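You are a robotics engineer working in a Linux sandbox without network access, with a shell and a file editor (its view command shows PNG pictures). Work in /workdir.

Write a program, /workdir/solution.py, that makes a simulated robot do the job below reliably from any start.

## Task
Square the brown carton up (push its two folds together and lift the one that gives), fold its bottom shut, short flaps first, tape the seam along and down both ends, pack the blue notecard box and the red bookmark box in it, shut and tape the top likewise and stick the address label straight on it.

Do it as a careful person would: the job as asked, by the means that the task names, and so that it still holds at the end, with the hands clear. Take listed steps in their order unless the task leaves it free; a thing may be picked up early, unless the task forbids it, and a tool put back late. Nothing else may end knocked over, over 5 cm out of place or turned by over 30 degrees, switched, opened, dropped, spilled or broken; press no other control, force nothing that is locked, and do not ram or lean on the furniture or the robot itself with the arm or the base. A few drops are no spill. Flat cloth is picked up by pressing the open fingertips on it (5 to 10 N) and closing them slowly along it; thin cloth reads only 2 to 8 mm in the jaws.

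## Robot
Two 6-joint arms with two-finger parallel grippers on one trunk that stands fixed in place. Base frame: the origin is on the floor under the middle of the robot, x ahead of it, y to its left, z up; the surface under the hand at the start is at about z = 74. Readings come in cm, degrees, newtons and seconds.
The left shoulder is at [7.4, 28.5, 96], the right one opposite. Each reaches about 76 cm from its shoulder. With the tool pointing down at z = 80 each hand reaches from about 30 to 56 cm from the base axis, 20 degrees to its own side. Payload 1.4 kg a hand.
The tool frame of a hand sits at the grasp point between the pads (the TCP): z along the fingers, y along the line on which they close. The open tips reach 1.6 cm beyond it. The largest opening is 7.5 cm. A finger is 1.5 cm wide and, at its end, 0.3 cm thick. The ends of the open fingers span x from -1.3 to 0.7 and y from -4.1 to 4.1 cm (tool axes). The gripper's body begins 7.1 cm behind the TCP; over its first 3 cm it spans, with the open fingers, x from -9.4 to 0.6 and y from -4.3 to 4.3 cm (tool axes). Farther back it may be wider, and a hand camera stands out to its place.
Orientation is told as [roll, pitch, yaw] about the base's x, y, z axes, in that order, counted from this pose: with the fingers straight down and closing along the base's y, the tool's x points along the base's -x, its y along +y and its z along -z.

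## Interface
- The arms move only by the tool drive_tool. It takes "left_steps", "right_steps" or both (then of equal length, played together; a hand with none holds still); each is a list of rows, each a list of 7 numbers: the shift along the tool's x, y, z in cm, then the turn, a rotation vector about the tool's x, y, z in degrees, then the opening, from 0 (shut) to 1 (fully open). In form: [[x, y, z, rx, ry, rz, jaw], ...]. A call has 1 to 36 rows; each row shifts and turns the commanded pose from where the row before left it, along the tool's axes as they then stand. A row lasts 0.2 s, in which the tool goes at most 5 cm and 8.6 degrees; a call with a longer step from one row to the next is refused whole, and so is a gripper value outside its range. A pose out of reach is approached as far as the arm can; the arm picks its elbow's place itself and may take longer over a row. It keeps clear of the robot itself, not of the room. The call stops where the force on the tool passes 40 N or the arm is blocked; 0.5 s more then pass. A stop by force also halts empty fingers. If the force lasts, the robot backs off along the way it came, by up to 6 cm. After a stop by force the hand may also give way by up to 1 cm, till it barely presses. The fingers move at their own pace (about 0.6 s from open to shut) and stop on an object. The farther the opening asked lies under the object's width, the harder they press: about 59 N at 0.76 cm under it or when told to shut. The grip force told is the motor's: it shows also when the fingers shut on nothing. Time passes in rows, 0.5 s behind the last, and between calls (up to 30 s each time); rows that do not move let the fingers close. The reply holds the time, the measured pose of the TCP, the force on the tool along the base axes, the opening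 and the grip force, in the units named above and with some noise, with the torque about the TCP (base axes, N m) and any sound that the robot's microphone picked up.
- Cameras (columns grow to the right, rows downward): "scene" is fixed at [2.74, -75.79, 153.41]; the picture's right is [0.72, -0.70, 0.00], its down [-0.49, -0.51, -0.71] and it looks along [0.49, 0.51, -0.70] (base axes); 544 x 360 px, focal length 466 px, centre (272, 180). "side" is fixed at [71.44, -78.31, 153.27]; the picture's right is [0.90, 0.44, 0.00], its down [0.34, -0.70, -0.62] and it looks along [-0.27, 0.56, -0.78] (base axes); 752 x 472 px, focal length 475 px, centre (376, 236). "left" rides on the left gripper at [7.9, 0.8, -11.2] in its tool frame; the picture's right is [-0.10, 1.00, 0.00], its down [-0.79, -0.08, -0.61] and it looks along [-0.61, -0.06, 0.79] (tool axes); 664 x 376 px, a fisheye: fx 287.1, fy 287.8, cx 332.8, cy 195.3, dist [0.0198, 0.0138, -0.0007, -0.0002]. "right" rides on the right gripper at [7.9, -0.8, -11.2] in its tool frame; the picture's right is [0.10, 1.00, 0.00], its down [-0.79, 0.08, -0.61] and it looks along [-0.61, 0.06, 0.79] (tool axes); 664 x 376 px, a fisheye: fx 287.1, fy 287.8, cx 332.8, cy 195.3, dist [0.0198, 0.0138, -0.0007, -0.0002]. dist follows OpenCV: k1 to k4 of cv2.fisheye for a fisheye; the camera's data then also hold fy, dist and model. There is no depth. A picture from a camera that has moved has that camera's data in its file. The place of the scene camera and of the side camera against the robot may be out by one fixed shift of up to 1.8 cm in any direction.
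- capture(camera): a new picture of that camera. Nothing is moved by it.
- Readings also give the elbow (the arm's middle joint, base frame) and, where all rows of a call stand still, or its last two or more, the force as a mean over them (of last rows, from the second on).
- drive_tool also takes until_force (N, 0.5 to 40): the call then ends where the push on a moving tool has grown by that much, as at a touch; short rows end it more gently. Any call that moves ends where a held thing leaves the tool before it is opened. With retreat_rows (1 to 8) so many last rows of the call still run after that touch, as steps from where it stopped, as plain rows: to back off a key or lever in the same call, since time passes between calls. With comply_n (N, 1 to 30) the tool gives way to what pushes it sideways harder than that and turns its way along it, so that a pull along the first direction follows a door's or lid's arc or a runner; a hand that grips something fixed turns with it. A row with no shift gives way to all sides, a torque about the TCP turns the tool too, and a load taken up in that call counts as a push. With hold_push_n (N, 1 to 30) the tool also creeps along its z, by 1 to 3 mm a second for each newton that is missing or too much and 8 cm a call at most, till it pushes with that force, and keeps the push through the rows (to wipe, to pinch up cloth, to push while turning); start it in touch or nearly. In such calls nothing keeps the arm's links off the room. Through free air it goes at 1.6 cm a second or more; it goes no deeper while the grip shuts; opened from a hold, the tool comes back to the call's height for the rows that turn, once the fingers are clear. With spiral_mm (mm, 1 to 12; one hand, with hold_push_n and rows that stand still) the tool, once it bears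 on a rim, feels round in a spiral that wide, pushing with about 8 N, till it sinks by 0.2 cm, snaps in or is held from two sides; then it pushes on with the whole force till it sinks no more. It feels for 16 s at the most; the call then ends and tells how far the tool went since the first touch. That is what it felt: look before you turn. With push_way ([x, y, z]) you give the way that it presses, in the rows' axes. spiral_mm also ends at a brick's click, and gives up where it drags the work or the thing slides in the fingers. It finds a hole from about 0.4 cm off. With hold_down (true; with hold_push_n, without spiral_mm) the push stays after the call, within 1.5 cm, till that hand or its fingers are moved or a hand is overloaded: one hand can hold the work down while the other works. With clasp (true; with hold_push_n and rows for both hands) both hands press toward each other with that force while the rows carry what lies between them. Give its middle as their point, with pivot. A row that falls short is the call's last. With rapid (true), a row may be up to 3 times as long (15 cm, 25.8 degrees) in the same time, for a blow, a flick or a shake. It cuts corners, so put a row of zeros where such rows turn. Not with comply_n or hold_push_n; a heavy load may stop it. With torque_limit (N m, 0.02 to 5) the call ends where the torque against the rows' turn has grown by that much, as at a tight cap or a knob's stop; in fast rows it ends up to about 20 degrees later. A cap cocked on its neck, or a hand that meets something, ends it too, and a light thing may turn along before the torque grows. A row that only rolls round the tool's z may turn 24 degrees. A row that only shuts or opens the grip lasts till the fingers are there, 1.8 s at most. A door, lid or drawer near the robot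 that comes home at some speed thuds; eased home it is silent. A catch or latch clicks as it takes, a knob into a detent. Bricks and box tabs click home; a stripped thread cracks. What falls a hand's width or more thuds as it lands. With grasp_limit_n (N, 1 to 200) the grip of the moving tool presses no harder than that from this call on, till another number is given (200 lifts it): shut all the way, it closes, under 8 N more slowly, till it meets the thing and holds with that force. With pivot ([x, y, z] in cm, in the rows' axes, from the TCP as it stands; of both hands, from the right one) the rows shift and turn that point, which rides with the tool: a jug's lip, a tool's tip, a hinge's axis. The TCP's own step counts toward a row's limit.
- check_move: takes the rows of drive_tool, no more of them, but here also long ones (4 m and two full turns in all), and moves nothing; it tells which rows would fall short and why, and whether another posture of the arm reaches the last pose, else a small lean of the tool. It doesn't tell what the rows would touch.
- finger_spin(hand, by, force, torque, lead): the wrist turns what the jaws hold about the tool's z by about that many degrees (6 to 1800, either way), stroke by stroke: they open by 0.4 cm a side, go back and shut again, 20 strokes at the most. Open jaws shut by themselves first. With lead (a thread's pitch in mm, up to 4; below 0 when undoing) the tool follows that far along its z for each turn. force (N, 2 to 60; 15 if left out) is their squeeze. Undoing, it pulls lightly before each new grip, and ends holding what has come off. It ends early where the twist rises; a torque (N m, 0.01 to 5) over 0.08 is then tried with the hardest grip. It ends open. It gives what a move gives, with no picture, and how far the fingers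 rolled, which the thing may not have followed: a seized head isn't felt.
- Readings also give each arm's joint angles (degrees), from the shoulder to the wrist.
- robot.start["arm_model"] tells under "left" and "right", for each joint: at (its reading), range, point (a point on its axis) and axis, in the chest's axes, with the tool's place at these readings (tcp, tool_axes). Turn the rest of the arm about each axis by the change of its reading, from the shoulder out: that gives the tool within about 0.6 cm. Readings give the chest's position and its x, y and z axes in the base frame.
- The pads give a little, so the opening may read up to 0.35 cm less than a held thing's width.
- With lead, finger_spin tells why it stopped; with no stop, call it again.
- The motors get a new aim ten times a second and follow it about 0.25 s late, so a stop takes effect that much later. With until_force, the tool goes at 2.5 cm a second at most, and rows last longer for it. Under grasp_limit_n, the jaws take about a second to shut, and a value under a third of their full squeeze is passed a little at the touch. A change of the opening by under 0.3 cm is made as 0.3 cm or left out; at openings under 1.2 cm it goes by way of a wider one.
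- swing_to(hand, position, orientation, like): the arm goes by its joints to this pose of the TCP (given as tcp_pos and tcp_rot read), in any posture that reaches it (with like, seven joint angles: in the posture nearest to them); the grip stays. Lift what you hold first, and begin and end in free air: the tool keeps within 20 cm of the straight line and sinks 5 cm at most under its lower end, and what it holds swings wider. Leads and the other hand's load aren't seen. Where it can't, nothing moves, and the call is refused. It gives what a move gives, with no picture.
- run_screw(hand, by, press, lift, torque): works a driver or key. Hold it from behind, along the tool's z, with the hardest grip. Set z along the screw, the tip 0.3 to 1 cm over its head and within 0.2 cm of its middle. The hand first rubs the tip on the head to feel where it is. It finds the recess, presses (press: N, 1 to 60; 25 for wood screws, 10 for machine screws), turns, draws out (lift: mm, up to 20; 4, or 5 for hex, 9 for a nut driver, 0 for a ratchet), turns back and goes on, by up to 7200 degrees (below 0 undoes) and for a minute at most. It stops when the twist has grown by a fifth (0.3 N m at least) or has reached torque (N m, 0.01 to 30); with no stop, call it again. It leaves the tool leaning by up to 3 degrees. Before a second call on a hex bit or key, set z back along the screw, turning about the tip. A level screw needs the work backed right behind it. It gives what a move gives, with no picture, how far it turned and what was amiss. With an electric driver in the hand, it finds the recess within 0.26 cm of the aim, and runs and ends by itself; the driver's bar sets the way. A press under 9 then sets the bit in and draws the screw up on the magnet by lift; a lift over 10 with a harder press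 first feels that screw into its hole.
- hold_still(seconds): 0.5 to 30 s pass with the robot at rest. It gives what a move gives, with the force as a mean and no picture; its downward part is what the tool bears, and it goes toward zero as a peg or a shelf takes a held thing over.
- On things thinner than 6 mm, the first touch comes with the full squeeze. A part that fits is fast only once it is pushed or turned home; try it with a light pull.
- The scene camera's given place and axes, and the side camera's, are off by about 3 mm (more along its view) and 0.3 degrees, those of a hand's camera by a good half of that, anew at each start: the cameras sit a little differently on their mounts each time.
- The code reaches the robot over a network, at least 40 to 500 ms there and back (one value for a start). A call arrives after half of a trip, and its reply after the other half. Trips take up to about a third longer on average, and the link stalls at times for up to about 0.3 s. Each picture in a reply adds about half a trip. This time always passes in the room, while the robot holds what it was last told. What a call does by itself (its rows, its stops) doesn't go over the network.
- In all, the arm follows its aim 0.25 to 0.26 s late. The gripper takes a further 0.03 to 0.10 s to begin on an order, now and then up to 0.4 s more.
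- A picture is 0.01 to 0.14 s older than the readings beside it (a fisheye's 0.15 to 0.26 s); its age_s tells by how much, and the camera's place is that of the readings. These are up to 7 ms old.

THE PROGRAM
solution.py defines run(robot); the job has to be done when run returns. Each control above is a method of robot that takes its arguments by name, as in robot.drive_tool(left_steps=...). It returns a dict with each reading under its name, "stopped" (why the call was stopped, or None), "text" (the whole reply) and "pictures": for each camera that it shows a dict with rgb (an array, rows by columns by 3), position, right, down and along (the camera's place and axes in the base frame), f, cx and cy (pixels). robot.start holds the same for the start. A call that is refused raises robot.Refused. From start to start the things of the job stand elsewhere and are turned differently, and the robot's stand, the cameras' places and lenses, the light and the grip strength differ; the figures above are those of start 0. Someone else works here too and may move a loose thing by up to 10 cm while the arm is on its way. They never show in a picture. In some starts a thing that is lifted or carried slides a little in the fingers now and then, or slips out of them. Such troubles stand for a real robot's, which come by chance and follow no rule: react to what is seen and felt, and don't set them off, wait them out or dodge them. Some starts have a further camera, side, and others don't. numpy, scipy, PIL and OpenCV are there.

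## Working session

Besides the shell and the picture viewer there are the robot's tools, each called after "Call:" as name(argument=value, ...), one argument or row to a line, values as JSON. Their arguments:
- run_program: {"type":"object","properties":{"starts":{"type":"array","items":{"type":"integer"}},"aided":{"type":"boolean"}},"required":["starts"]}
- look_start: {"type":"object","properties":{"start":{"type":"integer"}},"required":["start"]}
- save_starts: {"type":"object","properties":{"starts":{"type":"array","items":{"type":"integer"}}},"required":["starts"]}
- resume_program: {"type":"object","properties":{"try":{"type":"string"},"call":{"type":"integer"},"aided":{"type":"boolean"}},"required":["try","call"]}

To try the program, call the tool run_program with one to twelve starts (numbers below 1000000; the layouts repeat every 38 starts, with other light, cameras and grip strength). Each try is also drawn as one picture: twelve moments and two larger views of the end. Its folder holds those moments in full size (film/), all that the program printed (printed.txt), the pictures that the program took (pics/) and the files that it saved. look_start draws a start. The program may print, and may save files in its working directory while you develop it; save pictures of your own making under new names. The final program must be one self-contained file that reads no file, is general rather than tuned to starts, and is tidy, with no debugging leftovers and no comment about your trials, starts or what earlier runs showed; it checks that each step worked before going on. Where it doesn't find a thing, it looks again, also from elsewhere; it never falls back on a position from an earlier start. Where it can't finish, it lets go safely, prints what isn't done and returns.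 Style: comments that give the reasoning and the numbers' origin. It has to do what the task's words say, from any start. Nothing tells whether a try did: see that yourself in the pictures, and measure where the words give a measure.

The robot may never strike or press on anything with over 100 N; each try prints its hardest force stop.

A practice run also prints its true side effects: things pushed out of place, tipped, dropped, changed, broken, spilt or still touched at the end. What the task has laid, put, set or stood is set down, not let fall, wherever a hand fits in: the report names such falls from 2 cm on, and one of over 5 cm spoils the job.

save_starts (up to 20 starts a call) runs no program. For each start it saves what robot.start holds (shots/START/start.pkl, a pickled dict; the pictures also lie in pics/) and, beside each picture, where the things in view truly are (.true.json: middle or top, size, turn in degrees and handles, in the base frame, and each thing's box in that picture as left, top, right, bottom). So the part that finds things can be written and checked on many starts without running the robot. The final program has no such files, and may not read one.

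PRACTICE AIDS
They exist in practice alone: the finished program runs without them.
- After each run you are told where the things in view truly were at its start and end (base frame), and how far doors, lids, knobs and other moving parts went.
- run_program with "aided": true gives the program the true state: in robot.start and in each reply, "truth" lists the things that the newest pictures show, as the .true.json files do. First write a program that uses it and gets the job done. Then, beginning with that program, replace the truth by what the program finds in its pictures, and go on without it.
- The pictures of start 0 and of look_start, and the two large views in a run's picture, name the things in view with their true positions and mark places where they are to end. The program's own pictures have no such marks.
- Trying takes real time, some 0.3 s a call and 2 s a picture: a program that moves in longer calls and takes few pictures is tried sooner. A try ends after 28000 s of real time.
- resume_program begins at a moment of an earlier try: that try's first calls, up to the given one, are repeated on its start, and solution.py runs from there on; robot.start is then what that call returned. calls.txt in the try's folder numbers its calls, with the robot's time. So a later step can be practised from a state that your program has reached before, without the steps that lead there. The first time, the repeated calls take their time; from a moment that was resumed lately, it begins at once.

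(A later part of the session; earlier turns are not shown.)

```bash
cd /workdir && cat src/00_head.py src/10_arm.py
```

```text
"""Square a flat carton up, close and tape its bottom, pack it, close and tape its top, label it.

Lengths are in cm, angles in degrees, forces in N, all in the robot's base frame.
"""
import re
from contextlib import suppress
from copy import copy
from dataclasses import dataclass, field, replace
from functools import cached_property, lru_cache, partial
from itertools import combinations, product

import cv2
import numpy as np
from scipy.optimize import least_squares
from scipy.spatial.transform import Rotation

X, Y, Z = np.eye(3)
HANDS = ("left", "right")
TABLE = 74.0


class Failed(Exception):
    """A step did not work; the message says what was missing."""


class Slipped(Failed):
    """What a hand carried has left its fingers."""


# ---------------------------------------------------------------- geometry

def vec(*values):
    return np.array(values if len(values) > 1 else values[0], float)


def unit(v):
    return vec(v) / np.linalg.norm(v)


def cross(a, b):
    """As numpy's, which is slow for the many small arrays that the planning goes through."""
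    return a[..., (1, 2, 0)] * b[..., (2, 0, 1)] - a[..., (2, 0, 1)] * b[..., (1, 2, 0)]


def sin(degrees):
    return np.sin(np.radians(degrees))


def cos(degrees):
    return np.cos(np.radians(degrees))


def wrap(degrees, period=360):
    return (degrees + period / 2) % period - period / 2


def heading(v):
    return np.degrees(np.arctan2(v[1], v[0]))


def level(degrees):
    """The level direction with that heading."""
    return vec(cos(degrees), sin(degrees), 0)


def turned(turn):
    """The matrix of a rotation vector given in degrees."""
    return Rotation.from_rotvec(vec(turn), degrees=True).as_matrix()


def turn_of(matrix):
    return Rotation.from_matrix(matrix).as_rotvec(degrees=True)


def axes(z, x):
    """Tool axes with z along the fingers and x as near to the given x as can be."""
    z = unit(z)
    x = unit(x - z * (z @ x))
    return np.c_[x, cross(z, x), z]


DOWN = np.diag([-1.0, 1.0, -1.0])


def pointing(towards, tilt, roll=0):
    """Fingers tilted from straight down towards a heading; at roll 0 the camera is behind them."""
    return turned(Z * towards) @ turned(-Y * tilt) @ DOWN @ turned(Z * roll)


@dataclass
class Box:
    centre: np.ndarray
    axes: np.ndarray
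    half: np.ndarray

    def distance(self, points):
        out = np.abs((points - self.centre) @ self.axes) - self.half
        return np.linalg.norm(np.maximum(out, 0), axis=-1) + np.minimum(out.max(axis=-1), 0)

    def corners(self):
        signs = vec([(x, y, z) for x in (-1, 1) for y in (-1, 1) for z in (-1, 1)])
        return self.centre + (signs * self.half) @ self.axes.T


def on_table(place, yaw, size):
    return Box(vec(place[0], place[1], TABLE + size[2] / 2), turned(Z * yaw), vec(size) / 2)


# ---------------------------------------------------------------- the arms

# Lengths and limits as robot.start["arm_model"] gives them. The joints are counted alike for
# both arms: heading, shoulder, elbow, wrist pitch, wrist yaw (0 = straight), roll.
UPPER_ARM, FOREARM, ELBOW_SET, WRIST_LINK = 26.4, 25.23, 13.76, 7.42
TCP_FROM_WRIST = vec(4.46, 0, 16.6)
LOWEST = vec(-140, -88, 15, -88, -88, -118)
HIGHEST = vec(140, 118, 175, 88, 88, 118)
# N cm per degree: how far the joints trail their command under a load.
STIFFNESS = vec(140, 140, 140, 18, 18, 18)
# Beyond that, gears and links give by this share more, which the readings do not show.
UNREAD_GIVE = 0.046
TIP = vec(0, 0, 1.6)
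OPENING = 7.5
# The beam that carries the arms, and the mast on it.
TRUNK = (Box(vec(0, 0, 84), np.eye(3), vec(15, 45, 5)), Box(vec(-6, 0, 130), np.eye(3), vec(4, 4, 45)))


@dataclass
class Mount:
    """Where an arm's shoulder stands, how it leans, and by how much each joint's reading is off."""
    place: np.ndarray
    turn: np.ndarray = field(default_factory=lambda: np.eye(3))
    offsets: np.ndarray = field(default_factory=lambda: np.zeros(6))


# What the robot believes of itself; its readings and commands are in these terms.
BELIEVED = {"left": Mount(vec(6, 30, 96)), "right": Mount(vec(6, -30, 96))}


def joints_for(mount, place, turn):
    """The joint angles for one pose of the TCP or a whole array of them."""
    x, y, height = ((place - turn @ TCP_FROM_WRIST - mount.place) @ mount.turn).T
    swing, turn = np.arctan2(y, x), mount.turn.T @ turn
    # The tool's axes by their parts outwards from the shoulder, sideways and up.
    out = turn[..., 0, :].T * np.cos(swing) + turn[..., 1, :].T * np.sin(swing)
    side = turn[..., 1, :].T * np.cos(swing) - turn[..., 0, :].T * np.sin(swing)
    up = turn[..., 2, :].T
    pitch, yaw = np.arctan2(out[2], -up[2]), np.arcsin(np.clip(side[2], -1, 1))
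    back = -out * np.cos(pitch) - up * np.sin(pitch)
    reach, height = np.hypot(x, y) - 2 - WRIST_LINK * np.sin(pitch), height + WRIST_LINK * np.cos(pitch)
    span = (reach ** 2 + height ** 2 - UPPER_ARM ** 2 - FOREARM ** 2) / (2 * UPPER_ARM * FOREARM)
    bend = np.arccos(np.clip(span, -1, 1))
    lean = np.arctan2(reach, height) - np.arctan2(FOREARM * np.sin(bend), UPPER_ARM + FOREARM * np.cos(bend))
    q = np.degrees([swing, lean, bend, np.pi - pitch - lean - bend, yaw, np.arctan2(-back[1], back[0])])
    return q.T + vec(0, 0, ELBOW_SET, -ELBOW_SET, 0, 0) - mount.offsets


def slack(q):
    """Degrees left to the nearest joint limit; below 0 the pose is out of reach."""
    return np.minimum(q - LOWEST, HIGHEST - q).min(axis=-1)


class Posture:
    """Where the links are, for one set of joint angles or a whole array of them."""

    def __init__(self, mount, q):
        a = np.moveaxis(q + mount.offsets, -1, 0)[..., None]
        ahead, left, up = mount.turn.T
        out = ahead * cos(a[0]) + left * sin(a[0])
        side = cross(up, out)

        def in_plane(from_up):
            return out * sin(from_up) + up * cos(from_up)

        self.root = mount.place
        self.shoulder = mount.place + 2 * out
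        self.elbow = self.shoulder + UPPER_ARM * in_plane(a[1])
        self.forearm_root = self.elbow + 6 * in_plane(a[1] + a[2] - 90)
        self.knuckle = self.elbow + FOREARM * in_plane(a[1] + a[2] - ELBOW_SET)
        link = in_plane(a[1] + a[2] + a[3])
        self.front = in_plane(a[1] + a[2] + a[3] - 90)
        self.wrist = self.knuckle + WRIST_LINK * link
        z = link * cos(a[4]) + side * sin(a[4])
        x = -self.front * cos(a[5]) - cross(z, self.front) * sin(a[5])
        self.turn = np.stack([x, cross(z, x), z], axis=-1)
        self.place = self.wrist + self.turn @ TCP_FROM_WRIST
        self.joint_axes = (up, side, side, side, self.front, z)

    def torques(self, force, point):
        pivots = (self.root, self.shoulder, self.elbow, self.knuckle, self.wrist, self.wrist)
        return vec([axis @ cross(point - pivot, force) for axis, pivot in zip(self.joint_axes, pivots)])

    def sag(self):
        """How far the arm's own weight turns each joint without its reading showing it."""
        weights = ((13, (self.shoulder + self.elbow) / 2, 2), (12, (self.elbow + self.knuckle) / 2, 3),
                   (4, self.wrist, 4), (10, self.wrist + self.turn @ vec(1, 0, 5), 6))
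        torque = sum(self.torques(-weight * Z, point) * (np.arange(6) < joints)
                     for weight, point, joints in weights)
        return UNREAD_GIVE * torque / STIFFNESS

    def balls(self, in_hand):
        """Centres and radii of balls that fill the arm; in_hand lists those of the tool."""
        links = [(self.shoulder + (self.elbow - self.shoulder) * k, 4.5) for k in (0.3, 0.55, 0.8, 1)]
        links += [(self.forearm_root + (self.knuckle - self.forearm_root) * k, 3.8)
                  for k in np.linspace(0, 1, 6)]
        links += [(self.wrist + 6 * self.front, 4.3), (self.knuckle + 4 * self.front, 3)]
        held = self.place[..., None, :] + in_hand[:, :3] @ np.swapaxes(self.turn, -1, -2)
        centres = np.concatenate([np.stack([c for c, _ in links], axis=-2), held], axis=-2)
        return centres, np.r_[[r for _, r in links], in_hand[:, 3]]


@lru_cache
def hand_balls(jaw):
    """The gripper as balls (x, y, z, radius in the tool frame): wedge fingers, body, camera."""
    gap = jaw * OPENING / 2
    balls = [(-4.46, 0, z, 3.2) for z in (-11, -14, -17)]
    balls += [(2, 0, -12.5, 1), (4.5, 0, -12.5, 1), (8.3, 0, -12.6, 2.1)]
    balls += [(x, y, -8.6, 1.9) for x in (-7.9, -4.4, -0.9) for y in (-2.8, 2.8)]
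    balls += [(x, y, -7.7, 0.8) for x in (-8.8, -6.1, -2.7, 0) for y in (-3.7, 3.7)]
    for s in (-1, 1):
        balls += [(-0.2, s * (gap + 0.15), 0.9, 0.7), (-0.6, s * (gap + 0.3), -0.8, 1.1)]
        balls += [(x, s * (0.8 * gap + 0.5), -3, 1.3) for x in (-0.6, -2.6)]
        balls += [(x, s * (0.6 * gap + 0.9), -5.6, 1.5) for x in (-0.8, -4.4)]
    return vec(balls)


# So many of an arm's balls come before those of the fingers.
ABOVE_FINGERS = 32


def gaps_to(balls, boxes):
    """The gap to each part of the trunk and to each box."""
    centres, radii = balls
    # The first two balls, next to the shoulder, always lie close to the trunk.
    gaps = [(box.distance(centres[..., 2:, :]) - radii[2:]).min(axis=-1) for box in TRUNK]
    return vec(gaps + [(box.distance(centres) - radii).min(axis=-1) for box in boxes])


def gap_between(first, second):
    apart = np.linalg.norm(first[0][..., None, :] - second[0][..., None, :, :], axis=-1)
    return (apart - first[1][:, None] - second[1]).min(axis=(-1, -2))


def other_than(hand):
    return HANDS[hand == "left"]


@dataclass
class Aim:
    """A pose for the TCP, the jaws' opening, and a force to exert through a point in the tool's frame."""
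    place: np.ndarray
    turn: np.ndarray
    jaw: float = None
    force: np.ndarray = field(default_factory=lambda: np.zeros(3))
    contact: np.ndarray = field(default_factory=TIP.copy)

    def shifted(self, by):
        return replace(self, place=self.place + by)

    def backed(self, by):
        return Aim(self.place - by * self.turn[:, 2], self.turn, self.jaw)

    def lifted(self, by):
        """Open fingers leave a thing upwards, unless one of them is under it."""
        return self.shifted(by * Z) if abs(self.turn[2, 1]) < 0.4 else self.backed(by)

    def towards(self, other, k):
        return Aim(self.place + k * (other.place - self.place),
                   self.turn @ turned(k * turn_of(self.turn.T @ other.turn)),
                   other.jaw, self.force + k * (other.force - self.force), other.contact)

    @property
    def tip(self):
        return self.place + self.turn @ TIP


def tips_at(point, turn, jaw=None, force=(0, 0, 0)):
    return Aim(point - turn @ TIP, turn, jaw, vec(force))


@dataclass
class Load:
    """What a hand carries, in its tool frame."""
    weight: float = 0.0
    centre: np.ndarray = field(default_factory=lambda: np.zeros(3))
    balls: np.ndarray = field(default_factory=lambda: np.zeros((0, 4)))


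class Arms:
    """Moves the arms to absolute poses, allowing for their softness and keeping clear of things."""

    def __init__(self, robot):
        self.robot = robot
        self.reply = robot.start
        self.mount = dict(BELIEVED)
        self.load = {hand: Load() for hand in HANDS}
        self.command = {hand: self.reading(hand) for hand in HANDS}
        self.aim = {hand: self.measured(hand) for hand in HANDS}
        self.random = np.random.default_rng(0)
        self.heard = ""
        # Hands whose command is known only roughly, as the robot has cut their rows short.
        self.adrift = set()

    def reading(self, hand):
        turn = Rotation.from_euler("xyz", self.reply[hand + "_tcp_rot"], degrees=True).as_matrix()
        return Aim(vec(self.reply[hand + "_tcp_pos"]), turn @ DOWN, min(1.0, self.width(hand) / OPENING))

    def bent_joints(self, hand, reading):
        """The joint angles behind a reading, with what they give unseen under weight and load."""
        q, commanded = (joints_for(BELIEVED[hand], a.place, a.turn) for a in (reading, self.command[hand]))
        return q + Posture(BELIEVED[hand], q).sag() + UNREAD_GIVE * (q - commanded)

    def measured(self, hand):
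        """Where the tool truly is."""
        reading = self.reading(hand)
        posture = Posture(self.mount[hand], self.bent_joints(hand, reading))
        return Aim(posture.place, posture.turn, reading.jaw)

    def width(self, hand):
        return max(0.0, self.reply[hand + "_grip_width"])

    def joints(self, hand, aim=None):
        """The joint angles for an aim, the present one if none is given, or for a list of them."""
        aim = aim or self.aim[hand]
        if isinstance(aim, list):
            aim = Aim(vec([one.place for one in aim]), vec([one.turn for one in aim]))
        return joints_for(self.mount[hand], aim.place, aim.turn)

    def command_for(self, hand, aim, load=None):
        """The joints are springs: to exert a force, command them that far beyond the pose."""
        q = self.joints(hand, aim)
        # A joint that stops a few degrees short does less harm than a move that is given up halfway.
        if slack(q) < -7:
            raise Failed(f"the {hand} hand cannot reach {aim.place.round()}")
        posture, load = Posture(self.mount[hand], q), load or self.load[hand]
        torque = posture.torques(aim.force, aim.place + aim.turn @ aim.contact)
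        torque += posture.torques(load.weight * Z, aim.place + aim.turn @ load.centre)
        q = q - posture.sag() + (1 + UNREAD_GIVE) * torque / STIFFNESS
        posture = Posture(BELIEVED[hand], np.clip(q, LOWEST + 1.5, HIGHEST - 1.5))
        return Aim(posture.place, posture.turn, aim.jaw)

    def move(self, step=2.0, turn=6.0, options=None, **ways):
        """Run through lists of aims, one list a hand, together; False if the robot stopped early."""
        ways = {hand: way if isinstance(way, list) else [way] for hand, way in ways.items()}
        rows = {hand: [] for hand in ways}
        last = {hand: (self.aim[hand], self.command[hand]) for hand in ways}
        for aims in zip(*ways.values()):
            new, count = {}, 1
            for hand, aim in zip(ways, aims):
                aim = replace(aim, jaw=last[hand][0].jaw) if aim.jaw is None else aim
                new[hand] = (aim, self.command_for(hand, aim))
                before, after = last[hand][1], new[hand][1]
                count = max(count, np.linalg.norm(after.place - before.place) / step,
                            np.linalg.norm(turn_of(before.turn.T @ after.turn)) / turn)
            count = int(np.ceil(count - 1e-6))
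            for hand in ways:
                rows[hand] += [tuple(a.towards(b, k / count) for a, b in zip(last[hand], new[hand]))
                               for k in range(1, count + 1)]
            last = new
        for first in range(0, len(rows[hand]), 36):
            pressing = {other: aim for other, aim in self.aim.items() if other not in ways and aim.force.any()}
            if self.send({hand: r[first:first + 36] for hand, r in rows.items()}, options or {}):
                continue
            stop = self.reply["stopped"] or ""
            if "left the tool" not in stop:
                return False
            if any(self.load[hand].weight for hand in ways if hand in stop or len(ways) == 1):
                raise Slipped(stop)
            # The robot also says so when card that lay between open fingers moves away.
            row = re.search(r"row (\d+)", stop)
            done = min(first + (int(row[1]) if row else 36), len(rows[hand]) - 1)
            ways = {hand: [aim for aim, _ in r[done:]] for hand, r in rows.items()}
            return self.move(step, turn, options, **ways, **{h: [aim] * len(ways[hand]) for h, aim in pressing.items()})
        return True

    def send(self, rows, options):
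        steps = {}
        for hand, pairs in rows.items():
            steps[hand + "_steps"] = []
            for aim, command in pairs:
                before = self.command[hand]
                row = [*((command.place - before.place) @ before.turn),
                       *turn_of(before.turn.T @ command.turn), command.jaw]
                steps[hand + "_steps"].append([float(v) for v in row])
                self.aim[hand], self.command[hand] = aim, command
        self.reply = self.robot.drive_tool(**steps, **options)
        self.heard += str(self.reply.get("heard") or "")
        self.adrift |= {hand for hand in rows if any(key.startswith(hand + " hand out of reach") for key in self.reply)}
        if self.reply["stopped"]:
            # After a stop the robot counts its rows from where the tools stand.
            self.adrift = set(HANDS)
            for hand in HANDS:
                self.command[hand] = replace(self.reading(hand), jaw=self.aim[hand].jaw)
                self.aim[hand] = replace(self.measured(hand), jaw=self.aim[hand].jaw)
        return not self.reply["stopped"]

    def anchor(self, hand):
        """Rows are relative, so an error in the command would stay. In free air, give it absolutely."""
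        command = self.command[hand]
        angles = Rotation.from_matrix(command.turn @ DOWN).as_euler("xyz", degrees=True)
        with suppress(self.robot.Refused):
            self.reply = self.robot.swing_to(hand=hand, position=command.place.tolist(), orientation=angles.tolist(),
                                             like=self.reply[hand + "_joint angles"])
            self.adrift.discard(hand)

    def grip(self, hand, jaw, **options):
        """Open or shut the jaws and return what they then hold."""
        self.move(options=options, **{hand: replace(self.aim[hand], jaw=jaw)})
        return self.width(hand)

    def balls(self, hand, q, jaw=None, load=None):
        in_hand = hand_balls(self.aim[hand].jaw if jaw is None else jaw)
        return Posture(self.mount[hand], q).balls(np.r_[in_hand, (load or self.load[hand]).balls])

    def commanded_balls(self, hand, way, load=None):
        """The arm along a way as the robot sees it when it keeps its arms apart: at its commands."""
        commands = [self.command_for(hand, aim, load) for aim in way]
        q = joints_for(BELIEVED[hand], vec([one.place for one in commands]), vec([one.turn for one in commands]))
        return Posture(BELIEVED[hand], q).balls(hand_balls(0))

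    def gaps(self, hand, q, boxes, jaw=None):
        """The gaps between that arm, at joint angles q, and the trunk, the boxes and its twin."""
        balls, other = self.balls(hand, q, jaw), other_than(hand)
        return np.r_[gaps_to(balls, boxes), [gap_between(balls, self.balls(other, self.joints(other)))]]

    def clearance(self, hand, q, boxes, jaw=None):
        return self.gaps(hand, q, boxes, jaw).min(axis=0)

    def ease(self, boxes, touched=(), loads=None, **ways):
        """The room in cm that the ways would leave; 4 degrees of a joint or 0.5 cm of reach count as 1.

        The fingers and their load may meet the touched boxes, and the hand come 2 cm closer to them.
        """
        room, balls = np.inf, []
        for hand, way in ways.items():
            way = way if isinstance(way, list) else [way]
            q = self.joints(hand, way)
            unreached = (UPPER_ARM + FOREARM) * (1 - cos((q[:, 2].min() - ELBOW_SET) / 2))
            room = min(room, slack(q).min() / 4, 2 * unreached)
            if room < 0:
                return room - 5
            centres, radii = self.balls(hand, q, max(aim.jaw or 0 for aim in way), (loads or {}).get(hand))
            balls.append((centres, radii))
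            room = min(room, gaps_to(balls[-1], boxes).min(),
                       gaps_to((centres[:, :ABOVE_FINGERS], radii[:ABOVE_FINGERS] - 2), touched).min())
        return min(room, gap_between(*balls).min()) if len(balls) == 2 else room

    def route(self, hand, goal, boxes, jaw, margin):
        """Joint-space corners of a short way to the goal that keeps the margin, or None."""
        start = self.joints(hand)
        lever = vec(1, 1, 0.8, 0.5, 0.45, 0.3)
        ends = [(q, self.gaps(hand, q, boxes, jaw)[:, None] - 0.3) for q in (start, goal)]

        def length(a, b):
            return np.linalg.norm((a - b) * lever, axis=-1)

        def free(a, b):
            q = np.linspace(a, b, int(length(a, b) / 2.5) + 2)
            # Close to its ends the way may pass each thing as closely as they do.
            need = np.min([gaps + 0.12 * length(q, end) for end, gaps in ends], axis=0)
            return (self.gaps(hand, q, boxes, jaw) >= np.minimum(need, margin)).all()

        if free(start, goal):
            return [start, goal]
        for spread in (15, 30, 45):
            mix = self.random.uniform(-0.1, 1.1, (400, 1))
            via = start + mix * (goal - start) + self.random.normal(0, spread, (400, 6))
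            via = via[slack(via) > 6]
            via = via[self.clearance(hand, via, boxes, jaw) > margin]
            via = via[np.argsort(length(via, start) + length(via, goal))][:70]
            near, far = [], []
            for q in via:
                from_start, to_goal = free(start, q), free(q, goal)
                if from_start and to_goal:
                    return [start, q, goal]
                near += [q] * bool(from_start)
                far += [q] * bool(to_goal)
            pairs = sorted(((a, b) for a in near for b in far),
                           key=lambda p: length(start, p[0]) + length(*p) + length(p[1], goal))
            for a, b in pairs[:80]:
                if free(a, b):
                    return [start, a, b, goal]
        return None

    def travel(self, hand, aim, boxes):
        """Go through free air to the aim."""
        goal = self.joints(hand, aim)
        if slack(goal) < 0:
            raise Failed(f"the {hand} hand cannot reach {aim.place.round()}")
        jaw = self.aim[hand].jaw if aim.jaw is None else aim.jaw
        widest = max(jaw, self.aim[hand].jaw)
        for _ in range(3):
            # The tool cuts corners and trails its command by up to 2 cm in a quick move.
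            corners = self.route(hand, goal, boxes, widest, 3) or self.route(hand, goal, boxes, widest, 1)
            if corners is None:
                break
            q = np.concatenate([np.linspace(a, b, 2 * int(np.abs(a - b).max() / 4) + 3)[1:]
                                for a, b in zip(corners, corners[1:])])
            # A row for every 4 degrees of a joint, and close to things for every 2.
            kept = (np.arange(len(q)) % 2 == 1) | (self.clearance(hand, q, boxes, widest) < 4.5)
            posture = Posture(self.mount[hand], q[kept])
            if self.move(step=4.5, turn=8.4, **{hand: [Aim(p, t, jaw) for p, t in zip(posture.place, posture.turn)]}):
                if hand in self.adrift or np.linalg.norm(self.measured(hand).place - aim.place) > 1.5:
                    self.anchor(hand)
                return
        raise Failed(f"the {hand} hand finds no free way to {aim.place.round()}")
```

```bash
cd /workdir && cat src/40_room.py
```

```text
# ---------------------------------------------------------------- the workplace

def table_top(views):
    """The table as a box: only at its height do all pictures show the same mottling."""
    patterns, bare = vec([mottling(view) for view in views]).swapaxes(0, 1)
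    squares = (patterns ** 2).sum(axis=0)
    shared, whole = (cv2.blur(a, (7, 7)) for a in (patterns.sum(axis=0) ** 2 - squares,
                                                   squares * (bare.sum(axis=0) - 1)))
    alike = shared > 0.6 * whole + 1e-4
    rows, columns = (np.flatnonzero(alike.sum(axis=k) > 12 * PER_CM) for k in (1, 0))
    low, high = PLAN[rows[0], columns[0]] - 10 * Z, PLAN[rows[-1], columns[-1]]
    return Box((low + high) / 2, np.eye(3), (high - low) / 2)


def leaflet_at(foot):
    """The sheet rises 26.5 cm over 19.3 cm; the wedge under it is taken to be full."""
    turn = turned(Z * wrap(foot.yaw, 180)) @ turned(Y * -54)
    sheet = brick("leaflet", None, (33, 43, 12))
    return replace(sheet, place=foot.place + turn @ vec(15.5, 0, -6), turn=turn)


def feeder_under(label):
    """The label sticks out of its feeder towards the robot."""
    yaw = wrap(label.yaw + 90, 180)
    return FEEDER.slid((*(label.place + 3.5 * level(yaw))[:2], yaw))


def alike(first, second, cm, degrees):
    return (np.linalg.norm(first.place - second.place) < cm
            and np.linalg.norm(turn_of(first.turn @ second.turn.T)) < degrees)


def facing_as(thing, other):
    """The thing, turned end for end if it then lies more like the other."""
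    return thing.slid((0, 0, 180 * (abs(wrap(thing.yaw - other.yaw)) > 90)))


def laid(thing, x, y, yaw):
    return thing.slid((x - thing.place[0], y - thing.place[1], yaw - thing.yaw))


# Places and ways are rated by the room that they leave. The balls and boxes that stand for the
# arms and things are a little larger than those, so anything above this will do.
NO_ROOM = -1


def least(rooms, floor=NO_ROOM):
    """A rating gives one room or yields several; those after the first below the floor are spared."""
    room = np.inf
    for one in [rooms] if np.isscalar(rooms) else rooms:
        room = min(room, one)
        if room <= floor:
            break
    return room


def roomiest(candidates, rate, ample=2.0):
    """The first candidate that leaves ample room, or else the one that leaves the most, and that room."""
    best, most = None, -np.inf
    for candidate in candidates:
        room = least(rate(candidate), max(most, NO_ROOM))
        if room > most:
            best, most = candidate, room
        if room >= ample:
            break
    return best, most


def choose(what, candidates, rate, ample=2.0):
    best, room = roomiest(candidates, rate, ample)
    check(room > NO_ROOM, f"there is no room to {what}")
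    return best


def best_place(thing, spots, rate, ample=2.0):
    """The thing at the nearest spot (x, y, yaw) with ample room, or else near the roomiest; and that room."""
    spots = sorted(map(vec, spots), key=lambda s: np.linalg.norm(wrap(s - (*thing.place[:2], thing.yaw)) * (1, 1, 0.25)))
    nudges = np.r_[np.zeros((1, 3)), np.diag((1, 1, 3)), -np.diag((1, 1, 3))]
    for _ in range(5):
        spot, room = roomiest(spots, lambda spot: rate(laid(thing, *spot)), ample)
        spots = spot + nudges
    return laid(thing, *spot), room


def choose_place(what, thing, spots, rate):
    place, room = best_place(thing, spots, rate)
    check(room > NO_ROOM, f"there is no room to {what}")
    return place


def check(condition, complaint):
    if not condition:
        raise Failed(complaint)


def apart(first, second):
    """The gap between two boxes along the axis that parts them best; below 0 they overlap."""
    ways = np.c_[first.axes, second.axes].T
    reach = sum(np.abs(ways @ box.axes) @ box.half for box in (first, second))
    return (np.abs(ways @ (first.centre - second.centre)) - reach).max()


# Out of the other arm's way, with the hand high beside the trunk.
REST = vec(-50, -20, 125, 75, 0, 0)
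# In the tool's frame: the middle of the part of the picture that the fingers leave free.
GAZE = unit((-0.25, 0, 0.97))


class Work:
    """The robot with all that it has found out about the table and the things on it."""

    def __init__(self, robot):
        self.robot = robot
        self.arms = Arms(robot)
        self.eyes = Eyes(robot, self.arms)
        self.table = None
        self.things = {}
        # Each thing's place when first taken; for each laden hand, the thing as it lay and the grip.
        self.homes, self.carried = {}, {}

    @property
    def carton(self):
        return self.things["carton"]

    @property
    def edge(self):
        return self.table.centre[0] - self.table.half[0]

    def note(self, thing):
        self.things[thing.name] = thing
        return thing

    def unload(self, hand):
        self.carried.pop(hand, None)
        self.arms.load[hand] = Load()

    def supposing(self, thing):
        """The same workplace with the thing elsewhere, to plan ahead in."""
        supposed = copy(self)
        supposed.things = {**self.things, thing.name: thing}
        return supposed

    def boxes(self, *without):
        """What the arms keep clear of. A wall may stand behind the table and at its right end."""
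        if self.table is None:
            # Until it has been seen: anything up to 9 cm tall on the table, 32 cm out of reach.
            return [on_table((60, 0), 0, (84, 240, 9)), on_table((85, 0), 0, (36, 240, 32))]
        walls = [Box(self.table.centre + way * (self.table.half + 22), np.eye(3), 200 - 180 * np.abs(way))
                 for way in (X, -Y)]
        things = [thing.box() for name, thing in self.things.items() if name not in without]
        return walls + things + [self.table] * ("table" not in without)

    def ease(self, *touched, loads=None, without=(), **ways):
        """The room that the ways leave; the fingers may meet the table and the things given."""
        boxes = self.boxes("table", *without, *(thing.name for thing in touched))
        return self.arms.ease(boxes, [self.table, *(thing.box() for thing in touched)], loads, **ways)

    def gap_round(self, thing, *without):
        """The gap that the thing would keep from the others."""
        box = thing.box()
        return min(apart(box, other) for other in self.boxes("table", thing.name, *without))

    def passage(self, poses):
        """The room that a thing keeps on its way. A tight place at the start is no reason to stay there."""
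        return min(map(self.gap_round, poses[1:])) + 1.5 + max(0, 1 - self.gap_round(poses[0]))

    def over_table(self, points):
        """How far the points lie inside the table's outline."""
        return (self.table.half - np.abs(vec(points) - self.table.centre))[..., :2].min()

    def travel(self, *without, **aims):
        """Bring the hands to their aims, one after the other, clearing the way where needed."""
        def gap(hand):
            return self.arms.clearance(hand, self.arms.joints(hand, aims[hand]), [], aims[hand].jaw)

        for hand in sorted(aims, key=gap, reverse=True):
            other = other_than(hand)
            arrived = other in aims and np.allclose(self.arms.aim[other].place, aims[other].place, atol=0.1)
            if gap(hand) < 4 and not arrived and not self.arms.aim[other].force.any():
                self.rest(other)
            self.arms.travel(hand, aims[hand], self.boxes(*without))

    def rest(self, *hands):
        for hand in hands:
            posture = Posture(self.arms.mount[hand], REST * MIRROR[hand])
            self.arms.travel(hand, Aim(posture.place, posture.turn), self.boxes())

    def picture(self, *cameras):
        # A hand's picture is up to 0.26 s old, so the arms have to be at rest before it.
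        self.arms.reply = self.robot.hold_still(seconds=0.5)
        return [self.eyes.take(camera) for camera in cameras]

    def outlooks(self, hand, point, distance, tilts):
        """Poses from which the hand's camera sees the point, those near the present one first."""
        camera, aims = self.eyes.seat[hand][0], []
        for towards, tilt, roll in product(range(-90, 91, 15), tilts, (0, -50, 50)):
            turn = pointing(towards + (-30 if hand == "left" else 30), tilt, roll) @ axes(GAZE, X).T
            aims.append(Aim(point - turn @ (distance * GAZE + camera), turn))
        now = self.arms.joints(hand)
        return sorted(aims, key=lambda aim: np.linalg.norm(self.arms.joints(hand, aim) - now))

    def look_at(self, hand, point, distance, tilts=(20, 40), facing=Z):
        """Take a picture from where the hand's camera has a free view of a point on a face."""
        other = other_than(hand)
        twin, radii = self.arms.balls(other, self.arms.joints(other))

        def rate(aim):
            line = np.linspace(aim.place + aim.turn @ self.eyes.seat[hand][0], point, 8)[:6]
            free = (np.linalg.norm(line[:, None] - twin, axis=-1) - radii).min() - 3
            return min(free, self.arms.ease(self.boxes(), **{hand: aim, other: self.arms.aim[other]}))

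        aims = [aim for aim in self.outlooks(hand, point, distance, tilts) if aim.turn @ GAZE @ facing < -0.4]
        aim, room = roomiest(aims, rate, ample=4)
        if room < 1:
            # The other cameras have to do.
            self.rest(hand)
            return []
        self.travel(**{hand: aim})
        return self.picture(hand)

    def sights(self, thing, views, radius=None):
        """The best few sights of the thing, where it is thought to be."""
        box = thing.box()
        # The label is seen against its feeder or the carton; all else may hide a thing or pass for it.
        behind = (FEEDER.name, "carton") if thing.name == LABEL.name else ()
        others = [other for name, other in self.things.items() if name not in (thing.name, *behind)]
        sights = [Sight(view, box.centre, radius or np.linalg.norm(box.half) + 3, thing.material, self.table, others)
                  for view in views if (box.centre - view.place) @ view.turn[:, 2] > 0]
        parts = thing.parts()
        return sorted(sights, key=lambda s: -s.weight * np.abs(s.votes * s.cover(parts)).sum())[:5]

    def fit(self, thing, views, shape=None, spread=(1, 1, 5), share=0.15):
        """The thing as the pictures show it, or None if it is not about where it was thought."""
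        thing = best_fit(self.sights(thing, views), shape or thing.slid, vec(spread))
        return thing if self.match(thing, views, share) > 0.4 else None

    def match(self, thing, views, share=0.15):
        """How well the pictures agree with the thing, provided that they show that share of it."""
        match, seen = agreement(self.sights(thing, views), thing.parts())
        return match if seen > share else 0

    def spot(self, thing, views):
        """Roughly where on the whole table the thing is."""
        others = [other for name, other in self.things.items() if name not in (thing.name, FEEDER.name)]
        return search_plan(views, thing, self.table, others)

    def search(self, thing, views):
        return self.fit(self.spot(thing, views), views)

    def fallen_gun(self, views):
        """A gun that has been dropped may lie on either face, stand on its edge or lean on something."""
        flats = [self.spot(replace(GUN, turn=turned(X * over)), views) for over in (0, 180)]
        roll = self.spot(ANY_ROLL, views).place
        sights = [sight for place in (roll, flats[1].place) for sight in self.sights(replace(GUN, place=place), views, 24)]
        guns = (replace(GUN, place=roll - turn @ ROLL, turn=turn) for turn in Rotation.random(1500, 0).as_matrix())
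        guns = sorted((gun for gun in guns if gun.parts()[1][:, 2].min() > TABLE - 2), key=partial(score, sights))[-4:]
        # Lying on a face is by far the likeliest, so it wins unless another posture is clearly better.
        fits = [(best_fit(sights, gun.slid, vec(1.5, 1.5, 6)), 1.08) for gun in flats]
        fits += [(best_fit(sights, gun.tumbled, vec(1.5, 1.5, 1.5, 12, 12, 12)), 1) for gun in guns]
        gun = max(fits, key=lambda fit: score(sights, fit[0]) * fit[1])[0]
        return gun if self.match(gun, views) > 0.5 else None

    def sweep(self, postures=SURVEY):
        """Pictures of the whole table from both hands and the fixed cameras."""
        views = []
        for hand in HANDS:
            self.rest(other_than(hand))
            for q in postures * MIRROR[hand]:
                if self.table is None or self.arms.clearance(hand, q, self.boxes()) > 3:
                    posture = Posture(self.arms.mount[hand], q)
                    self.arms.travel(hand, Aim(posture.place, posture.turn, 0), self.boxes())
                    views += self.picture(hand)
        self.rest(hand)
        return views + self.picture(*self.eyes.fixed)

    def inspect(self, corner=2, flaps=(), otherwise=()):
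        """Look at the carton and fit its place and turn, and within those spreads its corner and upper flaps.

        If it is not about where it was thought, it is looked for all over, also in the other postures.
        """
        views = [view for hand in HANDS for view in self.look_at(hand, self.carton.box().centre, 38)]
        views += self.picture(*self.eyes.fixed)

        def fitted(carton, spread):
            return best_fit(self.sights(carton, views), carton.bent, vec(spread, spread, 4, corner, *flaps))

        def likeliest(cartons):
            # Scores can be compared only within the same sights.
            return max(cartons, key=partial(score, [sight for one in cartons for sight in self.sights(one, views, 26)]))

        postures = (self.carton, *otherwise)
        best = likeliest([fitted(posture, 1.5) for posture in postures])
        if self.match(best, views) < 0.9:
            # Its two ends look alike, so it is taken to have turned by the smaller angle.
            spotted = (facing_as(self.spot(posture, views), posture) for posture in postures)
            best = likeliest([best, *(fitted(rough, 2.5) for rough in spotted)])
        check(self.match(best, views) > 0.7, "the carton is not as it should be")
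        return self.note(best)

    def find(self, thing, views):
        """The thing where it now is: near its known place, else anywhere in these or new pictures."""
        found = self.fit(thing, views)
        if not found or self.match(found, views) < 0.75:
            if thing.name == GUN.name:
                return self.find_gun(views)
            found = max(filter(None, (found, self.search(thing, views))), default=None,
                        key=lambda one: self.match(one, views))
        found = found or self.search(thing, self.sweep())
        check(found, f"the {thing.name} is not to be seen")
        # End for end a plain box is the same.
        return self.note(facing_as(found, thing))

    def find_gun(self, views):
        """A few pictures do for a gun that is as expected or plainly lies flat; else it takes a look from all round."""
        gun, known = self.fallen_gun(views), self.things[GUN.name]
        if not (gun and (alike(gun, known, 1.5, 8) or gun.turn[2, 2] > 0.999 and self.match(gun, views) > 0.75)):
            self.note(gun or known)
            gun = self.fallen_gun(views + self.sweep())
        check(gun, "the tape gun is not to be seen")
        return self.note(gun)

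    def look_for(self, hand, name):
        """Find a thing that has been dropped."""
        self.rest(hand)
        views = self.picture(*self.eyes.fixed) + self.look_at(hand, self.things[name].place, 45)
        return self.find_gun(views) if name == GUN.name else self.find(self.things[name], views)


def survey(work):
    """Calibrate the arms and cameras, and find the table and all things on it."""
    views = work.sweep()
    matches, error = calibrate(work.eyes, views)
    # A good fit has over a thousand matches that agree to about 0.03 of a pixel's angle times 100.
    check(matches > 300 and error < 0.1, "the arms could not be calibrated on the table's pattern")
    for hand in HANDS:
        work.arms.aim[hand] = work.arms.measured(hand)
    work.table = table_top(views)
    work.things = {}
    foot = work.search(LEAFLET_FOOT, views)
    if foot:
        work.note(leaflet_at(foot))
    for thing in (GUN, *GOODS, LABEL, lying_carton((0, 0), 0, FLAT)):
        found = work.search(thing, views) or work.search(thing, work.sweep())
        check(found, f"the {thing.name} is not to be seen")
        work.note(found)
    work.note(feeder_under(work.things[LABEL.name]))
    # End for end the flat carton has the same outline but for the slits between its flaps.
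    sights = work.sights(work.carton, views)
    work.note(max((best_fit(sights, work.carton.slid((0, 0, turn)).slid, vec(0.5, 0.5, 2)) for turn in (0, 180)),
                  key=partial(score, sights)))
```

```bash
cd /workdir && cat src/60_square.py src/75_turn.py
```

```text
# ---------------------------------------------------------------- squaring the carton up

# Up to this corner angle the right fold lies low enough to be met along the table.
NEARLY_FLAT = 10


def opened(flat, corner):
    """The lying tube at another corner angle, its lower wall where it was."""
    return lying_carton(flat.place + level(flat.yaw) * WIDTH / 2 * (cos(flat.corner) - cos(corner)), flat.yaw, corner)


# Ways to hold the hands at the folds: the slant against the carton's length, and the roll. Slanted,
# the left hand has its body on the side away from the wall that is going to rise before it.
AT_FOLDS = {"left": [(180, -90), (180, 90), (155, 90), (205, -90)], "right": list(product((-20, 0, 20), (90, -90)))}


def on_fold(flat, hand, style, corner, push=0.0, lift=2.0):
    """The left fingertips against the left fold; the right fold in the notch of the right ones.

    The right hand pushes along the short wall, which keeps the fold in the notch, and lifts it with
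    the 2 N that the four creases take.
    """
    d, lower = level(flat.yaw), flat.walls()[0][3]
    out, onwards = Z * sin(corner) - d * cos(corner), Z * cos(corner) + d * sin(corner)
    force, (slant, roll) = lift * onwards - push * out, style
    if hand == "left":
        turn = pointing(flat.yaw + slant, np.interp(corner, (40, 80), (33, 38)), roll)
        return tips_at(lower + d * LENGTH / 2, turn, 0, -d * (force @ d) - (2 + 0.1 * push) * Z)
    tilt = np.interp(corner, (30, 70, 90, 120), (35, 52, 45, 30))
    return tips_at(lower - d * LENGTH / 2 + (WIDTH - 0.1) * out, pointing(flat.yaw + slant, tilt, roll), 0.13, force)


def together(poses):
    """From a list of both hands' aims to each hand's list."""
    return {hand: [pose[hand] for pose in poses] for hand in poses[0]}


def beside_fold(flat, hand, style, height):
    aim = on_fold(flat, hand, style, flat.corner * (flat.corner > NEARLY_FLAT))
    return Aim(aim.place + level(flat.yaw) * (2 if hand == "left" else -2) + height * Z, aim.turn, aim.jaw)


def ease_at_fold(work, flat, hand, style):
    way = [beside_fold(flat, hand, style, height) for height in (0, 5)]
    way += [on_fold(flat, hand, style, corner) for corner in ((30, 70, 90, 115, 140) if hand == "right" else ())]
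    return min(work.ease(flat, **{hand: way}), work.over_table(way[0].tip) - 1)


def leaning_wall(flat):
    """The left wall with its flaps when the tube is leant over farthest."""
    (middle, *_), (along, *_), (inward, *_) = opened(flat, 140).walls()
    return Box(middle, np.c_[along, inward, cross(along, inward)], vec(WIDTH / 2, CARD / 2, CREASE[0] + FLAP[0]))


def square_up(work, push):
    arms, flat, d = work.arms, work.carton, level(work.carton.yaw)
    styles = {hand: choose("square the carton up", AT_FOLDS[hand],
                           lambda style: ease_at_fold(work, flat, hand, style)) for hand in HANDS}

    def ways(steps, hands=HANDS):
        return {hand: [on_fold(flat, hand, styles[hand], *step) for step in steps] for hand in hands}

    def corner_felt():
        span = arms.measured("right").tip - arms.measured("left").tip + LENGTH * d
        return np.degrees(np.arctan2(span[2], -span @ d))

    work.travel(**{hand: beside_fold(flat, hand, styles[hand], 5) for hand in HANDS})
    # The tips slide up to the folds on the table, so that they meet both layers.
    arms.move(step=1.5, **{hand: replace(beside_fold(flat, hand, styles[hand], -0.1), force=-2 * Z) for hand in HANDS})
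    arms.move(step=0.7, **ways([(flat.corner, 2, 0)] if flat.corner > NEARLY_FLAT else [(0, 2, -2), (0, 12, -2)]))
    # The flat carton buckles at about 14 N, and then takes less and less.
    steps = [(3, 12, 0), (7, push, 0.5), (15, push, 1), (25, 11, 2), (40, 8, 2), (55, 6, 2), (70, 5, 2)]
    # Short of upright, the tube would slide off to the left as soon as that hand leaves.
    for lift in (1.5, 4, 7):
        arms.move(step=0.8, turn=3, **ways([step for step in steps if step[0] > corner_felt() - 3] + [(90, 6, lift)]))
        if corner_felt() > 86:
            break
    # The soft left arm has given way a little, and the tube with it.
    flat = flat.slid(np.clip((arms.measured("left").tip - arms.aim["left"].tip) @ d, 0, 2) * d)
    work.note(opened(flat, corner_felt()))
    check(work.carton.corner > 86, "the folds do not give")
    arms.move(left=beside_fold(opened(flat, FLAT), "left", styles["left"], 2), **ways([(93, 7, 1.5)], ["right"]))
    work.rest("left")
    # The creases spring back by about 50 degrees, so the tube is leant over as far as it goes.
    arms.move(step=0.8, turn=3, **ways([(100, 7, 1.5), (115, 6, 1.5), (128, 4, 1.5), (140, 3, 1.5), (130, 1, 0),
                                        (115, 0, 0), (100, 0, 0)], ["right"]))
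    arms.move(right=arms.aim["right"].shifted(5 * Z))
    work.note(opened(flat, 80))


def tipped(place, yaw, angle, corner):
    """The tube with its near end raised from lying (0 degrees) to standing (90)."""
    d = level(yaw)
    return Carton(place, turned(d * angle) @ np.c_[d, Z, cross(d, Z)], corner)


def raising(lying, standing):
    """The carton on its way from lying to standing, 2.5 cm clear of the table."""
    way = []
    for k in np.linspace(0, 1, 7):
        place = lying.place + k * (standing.place - lying.place)
        place[2] = TABLE + 2.5 + (standing.place[2] - TABLE) * sin(90 * k) + (lying.place[2] - TABLE) * cos(90 * k)
        way.append(replace(tipped(place, lying.yaw + k * wrap(standing.yaw - lying.yaw), 90 * k, lying.corner),
                           upper=lying.upper))
    return way


# Ways to pinch a flap for raising: the hand, its slant off the tube's axis, its droop, and how far
# along the flap it goes towards its own side.
PINCHES = [("left", 55, 20, 0), ("left", 55, 35, 5), ("left", 70, 35, 5), ("right", 55, 20, 0)]


def pinching_long(carton, pinch, lying, jaw=0):
    """On the uppermost flap at the near end, from the hand's own side.

    As far as the tube is lying, the fingers droop against the flap, to keep the hand off the trunk.
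    That leaves the flap bent out by 8 degrees, which the standing pose allows for.
    """
    (hand, slant, droop, along), (d, n, u) = pinch, carton.turn.T
    side, droop = d if hand == "left" else -d, 8 + lying * (droop - 8)
    point = carton.walls()[0][2] - (CREASE[2] + FLAP[2] - 2.5) * u + along * side
    return tips_at(point, axes((u * cos(droop) - n * sin(droop)) * cos(slant) - side * sin(slant), side), jaw)


def taking_long(lying, pinch):
    on = pinching_long(lying, pinch, 1, 0.5)
    return [on.shifted(1.5 * Z - 5 * lying.turn[:, 2]), on]


def room_to_pinch(work, lying):
    return roomiest(PINCHES, lambda pinch: work.ease(lying, **{pinch[0]: taking_long(lying, pinch)}))[1]


def standing_way(pinch, lying, standing):
    """Aims for: the open fingers off the flap, on it, the raising, setting down, drawing off."""
    poses = raising(lying, standing)
    way = [pinching_long(pose, pinch, k) for pose, k in zip(poses, np.linspace(1, 0, len(poses)))]
    last = way[-1].shifted(-2.6 * Z)
    return [*taking_long(lying, pinch), *way, last, replace(last, jaw=0.5).backed(6)]


def stand_up(work, place_for):
    """Raise the lying tube by a long flap and stand it at place_for(work, a further rating)."""
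    if room_to_pinch(work, work.carton) < -0.3:
        slide(work, "raise the carton", product(work.edge + np.arange(9, 28, 2), range(-28, -2, 3), range(70, 120, 10)),
              lambda tube: [room_to_pinch(work, tube) + 0.5])
    arms, lying = work.arms, work.carton

    def pinch_for(standing):
        def rate(pinch):
            way = standing_way(pinch, lying, standing)
            # Where the flap is taken is not up to the place, so that counts only where it is tight.
            yield 3 * work.ease(without=["carton"], **{pinch[0]: way[:3]}) + 2
            yield work.ease(without=["carton"], **{pinch[0]: way[3:]})

        return roomiest(PINCHES, rate)

    standing = place_for(work, lambda place: (work.passage(raising(lying, place)), pinch_for(place)[1]))
    pinch = pinch_for(standing)[0]
    hand, (off, on, *way, down, away) = pinch[0], standing_way(pinch, lying, standing)
    work.travel(**{hand: off})
    arms.move(**{hand: on})
    check(0.05 < arms.grip(hand, 0) < 1, "the fingers have missed the flap")
    arms.load[hand] = Load(1.0, (lying.place - on.place) @ on.turn)
    arms.move(turn=5, **{hand: way})
    arms.move(step=1, **{hand: down})
    arms.load[hand] = Load()
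    arms.grip(hand, 0.5)
    arms.move(**{hand: away})
    # The lower long wall is now the near one.
    work.note(replace(standing, corner=180 - lying.corner))


def pressing(carton, spots, force=0.0, before=None):
    """Shut fingertips on spots on top of the carton. The table holds it back with half of their force."""
    aims, top = {}, carton.box().corners()[:, 2].max() - 0.2
    for hand, (spot, turn) in spots.items():
        point = carton.place + carton.turn @ spot
        pull = np.zeros(3) if before is None else point - before.place - before.turn @ spot
        pull = 0.5 * pull / max(np.linalg.norm(pull), 0.3)
        aims[hand] = tips_at(vec(*point[:2], top), turn, 0, force * (pull - Z))
    return aims


def sliding(carton, goal, share=1.0):
    change = vec(*(goal.place - carton.place)[:2], wrap(goal.yaw - carton.yaw))
    return [carton.slid(k * change) for k in np.linspace(0, share, 7)]


def drags(carton, goal):
    """Ways to drag the carton towards the goal: one hand can only shift it, two can also turn it.

    The pads' rubber touches only while the fingers tilt by under 30 degrees, and the pull adds a few.
    """
    single = [(sliding(carton, goal), {"right": (np.zeros(3), pointing(20, tilt))}) for tilt in (10, 24)]
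    double, inside = [], np.abs(carton.box().half - 2.8)
    for share, far, across, tilt in product((1, 0.6, 0.3), (13, 9), (90, 115, 65, 140), (18, 24)):
        way = sliding(carton, goal, share)
        spot = np.clip(far * level(across) @ way[3].turn, -inside, inside)
        double.append((way, {"left": (spot, pointing(-50, tilt)), "right": (-spot, pointing(35, 20))}))
    if abs(wrap(goal.yaw - carton.yaw)) < 1:
        return single + double
    return double + drags(carton, laid(carton, *goal.place[:2], carton.yaw))[:2]


def drag(work, goal):
    """Drag the flat or the shut carton towards the goal."""
    arms, carton = work.arms, work.carton

    def rate(choice):
        yield work.passage(choice[0]) + 1
        yield work.ease(carton, **together([pressing(pose, choice[1]) for pose in choice[0]]))

    way, spots = choose("drag the carton", drags(carton, goal), rate)
    work.travel(**{hand: aim.shifted(5 * Z) for hand, aim in pressing(carton, spots).items()})
    # Slowly, as the arms are stiff along their fingers and the carton may not lie quite flat.
    check(arms.move(step=0.6, **together([pressing(carton, spots, force) for force in (0, 6)])),
          "the carton does not lie flat")
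    arms.move(step=1, **together([pressing(pose, spots, 6, before) for before, pose in zip(way, way[1:])]))
    # Friction holds the soft arms back by a centimetre or two, which is added to their aims.
    arms.move(step=1, **{hand: arms.aim[hand].shifted((arms.aim[hand].tip - arms.measured(hand).tip) * (1, 1, 0))
                         for hand in spots})
    arms.move(**{hand: [aim, aim.shifted(6 * Z)] for hand, aim in pressing(way[-1], spots).items()})
    work.note(way[-1])


def bring_flat(work):
    """Drag the flat carton to where both hands can square it up and one can then raise it."""
    def rooms_at(flat):
        tube = opened(flat, 80)
        yield work.gap_round(flat) + 1
        yield min(apart(leaning_wall(flat), box) for box in work.boxes("table", "carton")) + 0.5
        yield work.over_table(flat.place) - 3
        for hand in HANDS:
            yield roomiest(AT_FOLDS[hand], partial(ease_at_fold, work, flat, hand), ample=3)[1]
        # A tube that lies too near the trunk to be raised can still be slid off between both hands.
        yield max(room_to_pinch(work, tube) + 1, min(1.5, least(rooms_to_clasp(work, [tube, tube]))))

    def rate(goal):
        yield work.passage(sliding(flat, goal)) + 1
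        yield from rooms_at(goal)

    for drags_left in range(5, -1, -1):
        flat = work.find(work.carton, work.look_at("right", work.carton.place, 38) + work.picture(*work.eyes.fixed))
        now = least(rooms_at(flat))
        if now > 0.3 * drags_left or not drags_left:
            return
        spots = product(work.edge + np.arange(6, 30, 2.5), range(-34, -8, 3), (*range(60, 125, 10), flat.yaw))
        goal, room = best_place(flat, spots, rate, ample=3)
        if now > room - 0.8:
            return
        drag(work, goal)


# ---------------------------------------------------------------- turning the carton over

# Ways to set a hand against an end wall: its slant off the wall's normal, the side that it comes
# from (0: the shut end, 90: the near long wall), and its roll. In all, the idle finger clears the carton.
CLASPS = [(*way, roll) for way in ((40, 60), (40, 75), (40, 45), (50, 60), (50, 75), (30, 60), (30, 75), (30, 45),
                                   (30, 20), (30, 0), (40, 0)) for roll in (90, 270)]
# The wrists follow the tipping carton only this far. The table then turns it on between the pads.
FOLLOWED = 60


def clasping(carton, hand, style, force=0.0, off=0.0):
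    """Only the pads have much friction, so the open jaws straddle the corner and one pad's edge presses."""
    (slant, around, roll), (d, n, u) = style, carton.turn.T
    around += max(0, np.degrees(np.arccos(min(1, u[2]))) - FOLLOWED)
    out, whence = d if hand == "left" else -d, u * cos(around) + n * sin(around)
    turn = axes(-out * cos(slant) - whence * sin(slant), whence) @ turned(Z * roll)
    pad = -np.sign(whence @ turn[:, 1]) * OPENING / 2 * Y
    point = carton.place + 4 * n + out * ((LENGTH + CARD) / 2 + off)
    return replace(tips_at(point - turn @ pad, turn, 1, -force * out), contact=TIP + pad)


def at_foot(tube, hand, style, force=0.0, off=0.0):
    """Shut fingertips low against a short wall, clear of it if it overhangs, and of the table, on which they would jam."""
    (slant, roll), side = style, 1 if hand == "left" else -1
    out, tilt = side * level(tube.yaw), 38 + max(0, side * (tube.corner - 90))
    point = tube.walls()[0][3] + out * (LENGTH / 2 + off) + 1.5 * Z
    return tips_at(point, pointing(heading(-out) + slant, tilt, roll), 0, -force * out)


def clasp_style(work, hand, poses):
    """The best way for that hand to press on the carton, as a function like the two above, and the room left."""
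    def rate(style):
        way = [style(pose) for pose in poses]
        ends = [style(pose, off=2.5) for pose in (poses[0], poses[-1])]
        return min(work.ease(without=["carton"], **{hand: way + ends}), work.ease(poses[0], **{hand: way[0]}))

    # Unless an end is shut, a squeeze anywhere but at the foot would shear the lying tube.
    firm = max(*poses[0].upper, *poses[0].lower) > 80
    pressing, styles = (clasping, CLASPS) if firm else (at_foot, [(0, 90), (0, -90), (-25, 90), (25, -90)])
    return roomiest((partial(pressing, hand=hand, style=style) for style in styles), rate)


def rooms_to_clasp(work, poses):
    yield work.passage(poses)
    for hand in HANDS[::-1]:
        yield clasp_style(work, hand, poses)[1]


def clasp(work, poses):
    """Take the carton between both hands through the poses."""
    arms, styles = work.arms, {hand: clasp_style(work, hand, poses)[0] for hand in HANDS}

    def both(carton, force=0.0, off=0.0):
        return {hand: styles[hand](carton, force=force, off=off) for hand in HANDS}

    work.travel(**both(poses[0], 0, 2.5))
    # It weighs 1 N; 8 N gives friction to spare and leaves the walls flat.
    arms.move(step=1, **together([both(poses[0], force) for force in (0, 8)]))
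    arms.move(step=1, turn=3, **together([both(pose, 8) for pose in poses]))
    arms.move(step=1, **together([both(poses[-1]), both(poses[-1], 0, 2.5)]))
    work.note(poses[-1])


def laying(standing):
    """The carton on its way from standing on its open flaps to lying with them towards the robot.

    It is turned in the air, set on the far flap's edge, and laid over that edge.
    """
    way = [standing]
    for angle, away, clear in ((0, 0, 1.5), (15, 0, 1.5), (30, -1, 1.5), (45, -2, 1.5), (FOLLOWED, -3, 0.5),
                               (70, -1, 0), (80, 1, 0), (90, 3, -0.2)):
        pose = tipped(standing.place + away * level(standing.yaw - 90), standing.yaw, angle - 90, 90)
        way.append(replace(pose, upper=SHUT,
                           place=pose.place + (TABLE + clear - np.concatenate(replace(pose, upper=SHUT).parts())[:, 2].min()) * Z))
    return way


def slide(work, what, spots, rate):
    """Slide the carton between both hands to the nearest of the spots that suits."""
    def rooms_at(place):
        yield work.over_table(place.box().corners()) + 3
        yield work.gap_round(place) + 1
        yield from rate(place)
        yield from (room + 0.5 for room in rooms_to_clasp(work, sliding(work.carton, place)))

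    clasp(work, sliding(work.carton, choose_place(what, work.carton, spots, rooms_at)))
    work.inspect()


def lay_down(work):
    """Slide the carton to where both hands can tip it over and one can then raise it, and tip it."""
    def rate(standing):
        way = laying(standing)
        yield from rooms_to_clasp(work, way)
        yield room_to_pinch(work, way[-1])

    for enough in (1.5, 0.5):
        if least(rate(work.carton)) < enough:
            slide(work, "tip the carton over", product(work.edge + np.arange(9, 28, 3), range(-22, 0, 4), (95, 85, 105)), rate)
    standing = work.carton
    clasp(work, laying(standing))
    check(work.inspect(otherwise=[standing]).turn[2, 1] > 0.9, "the carton has not tipped over")
```

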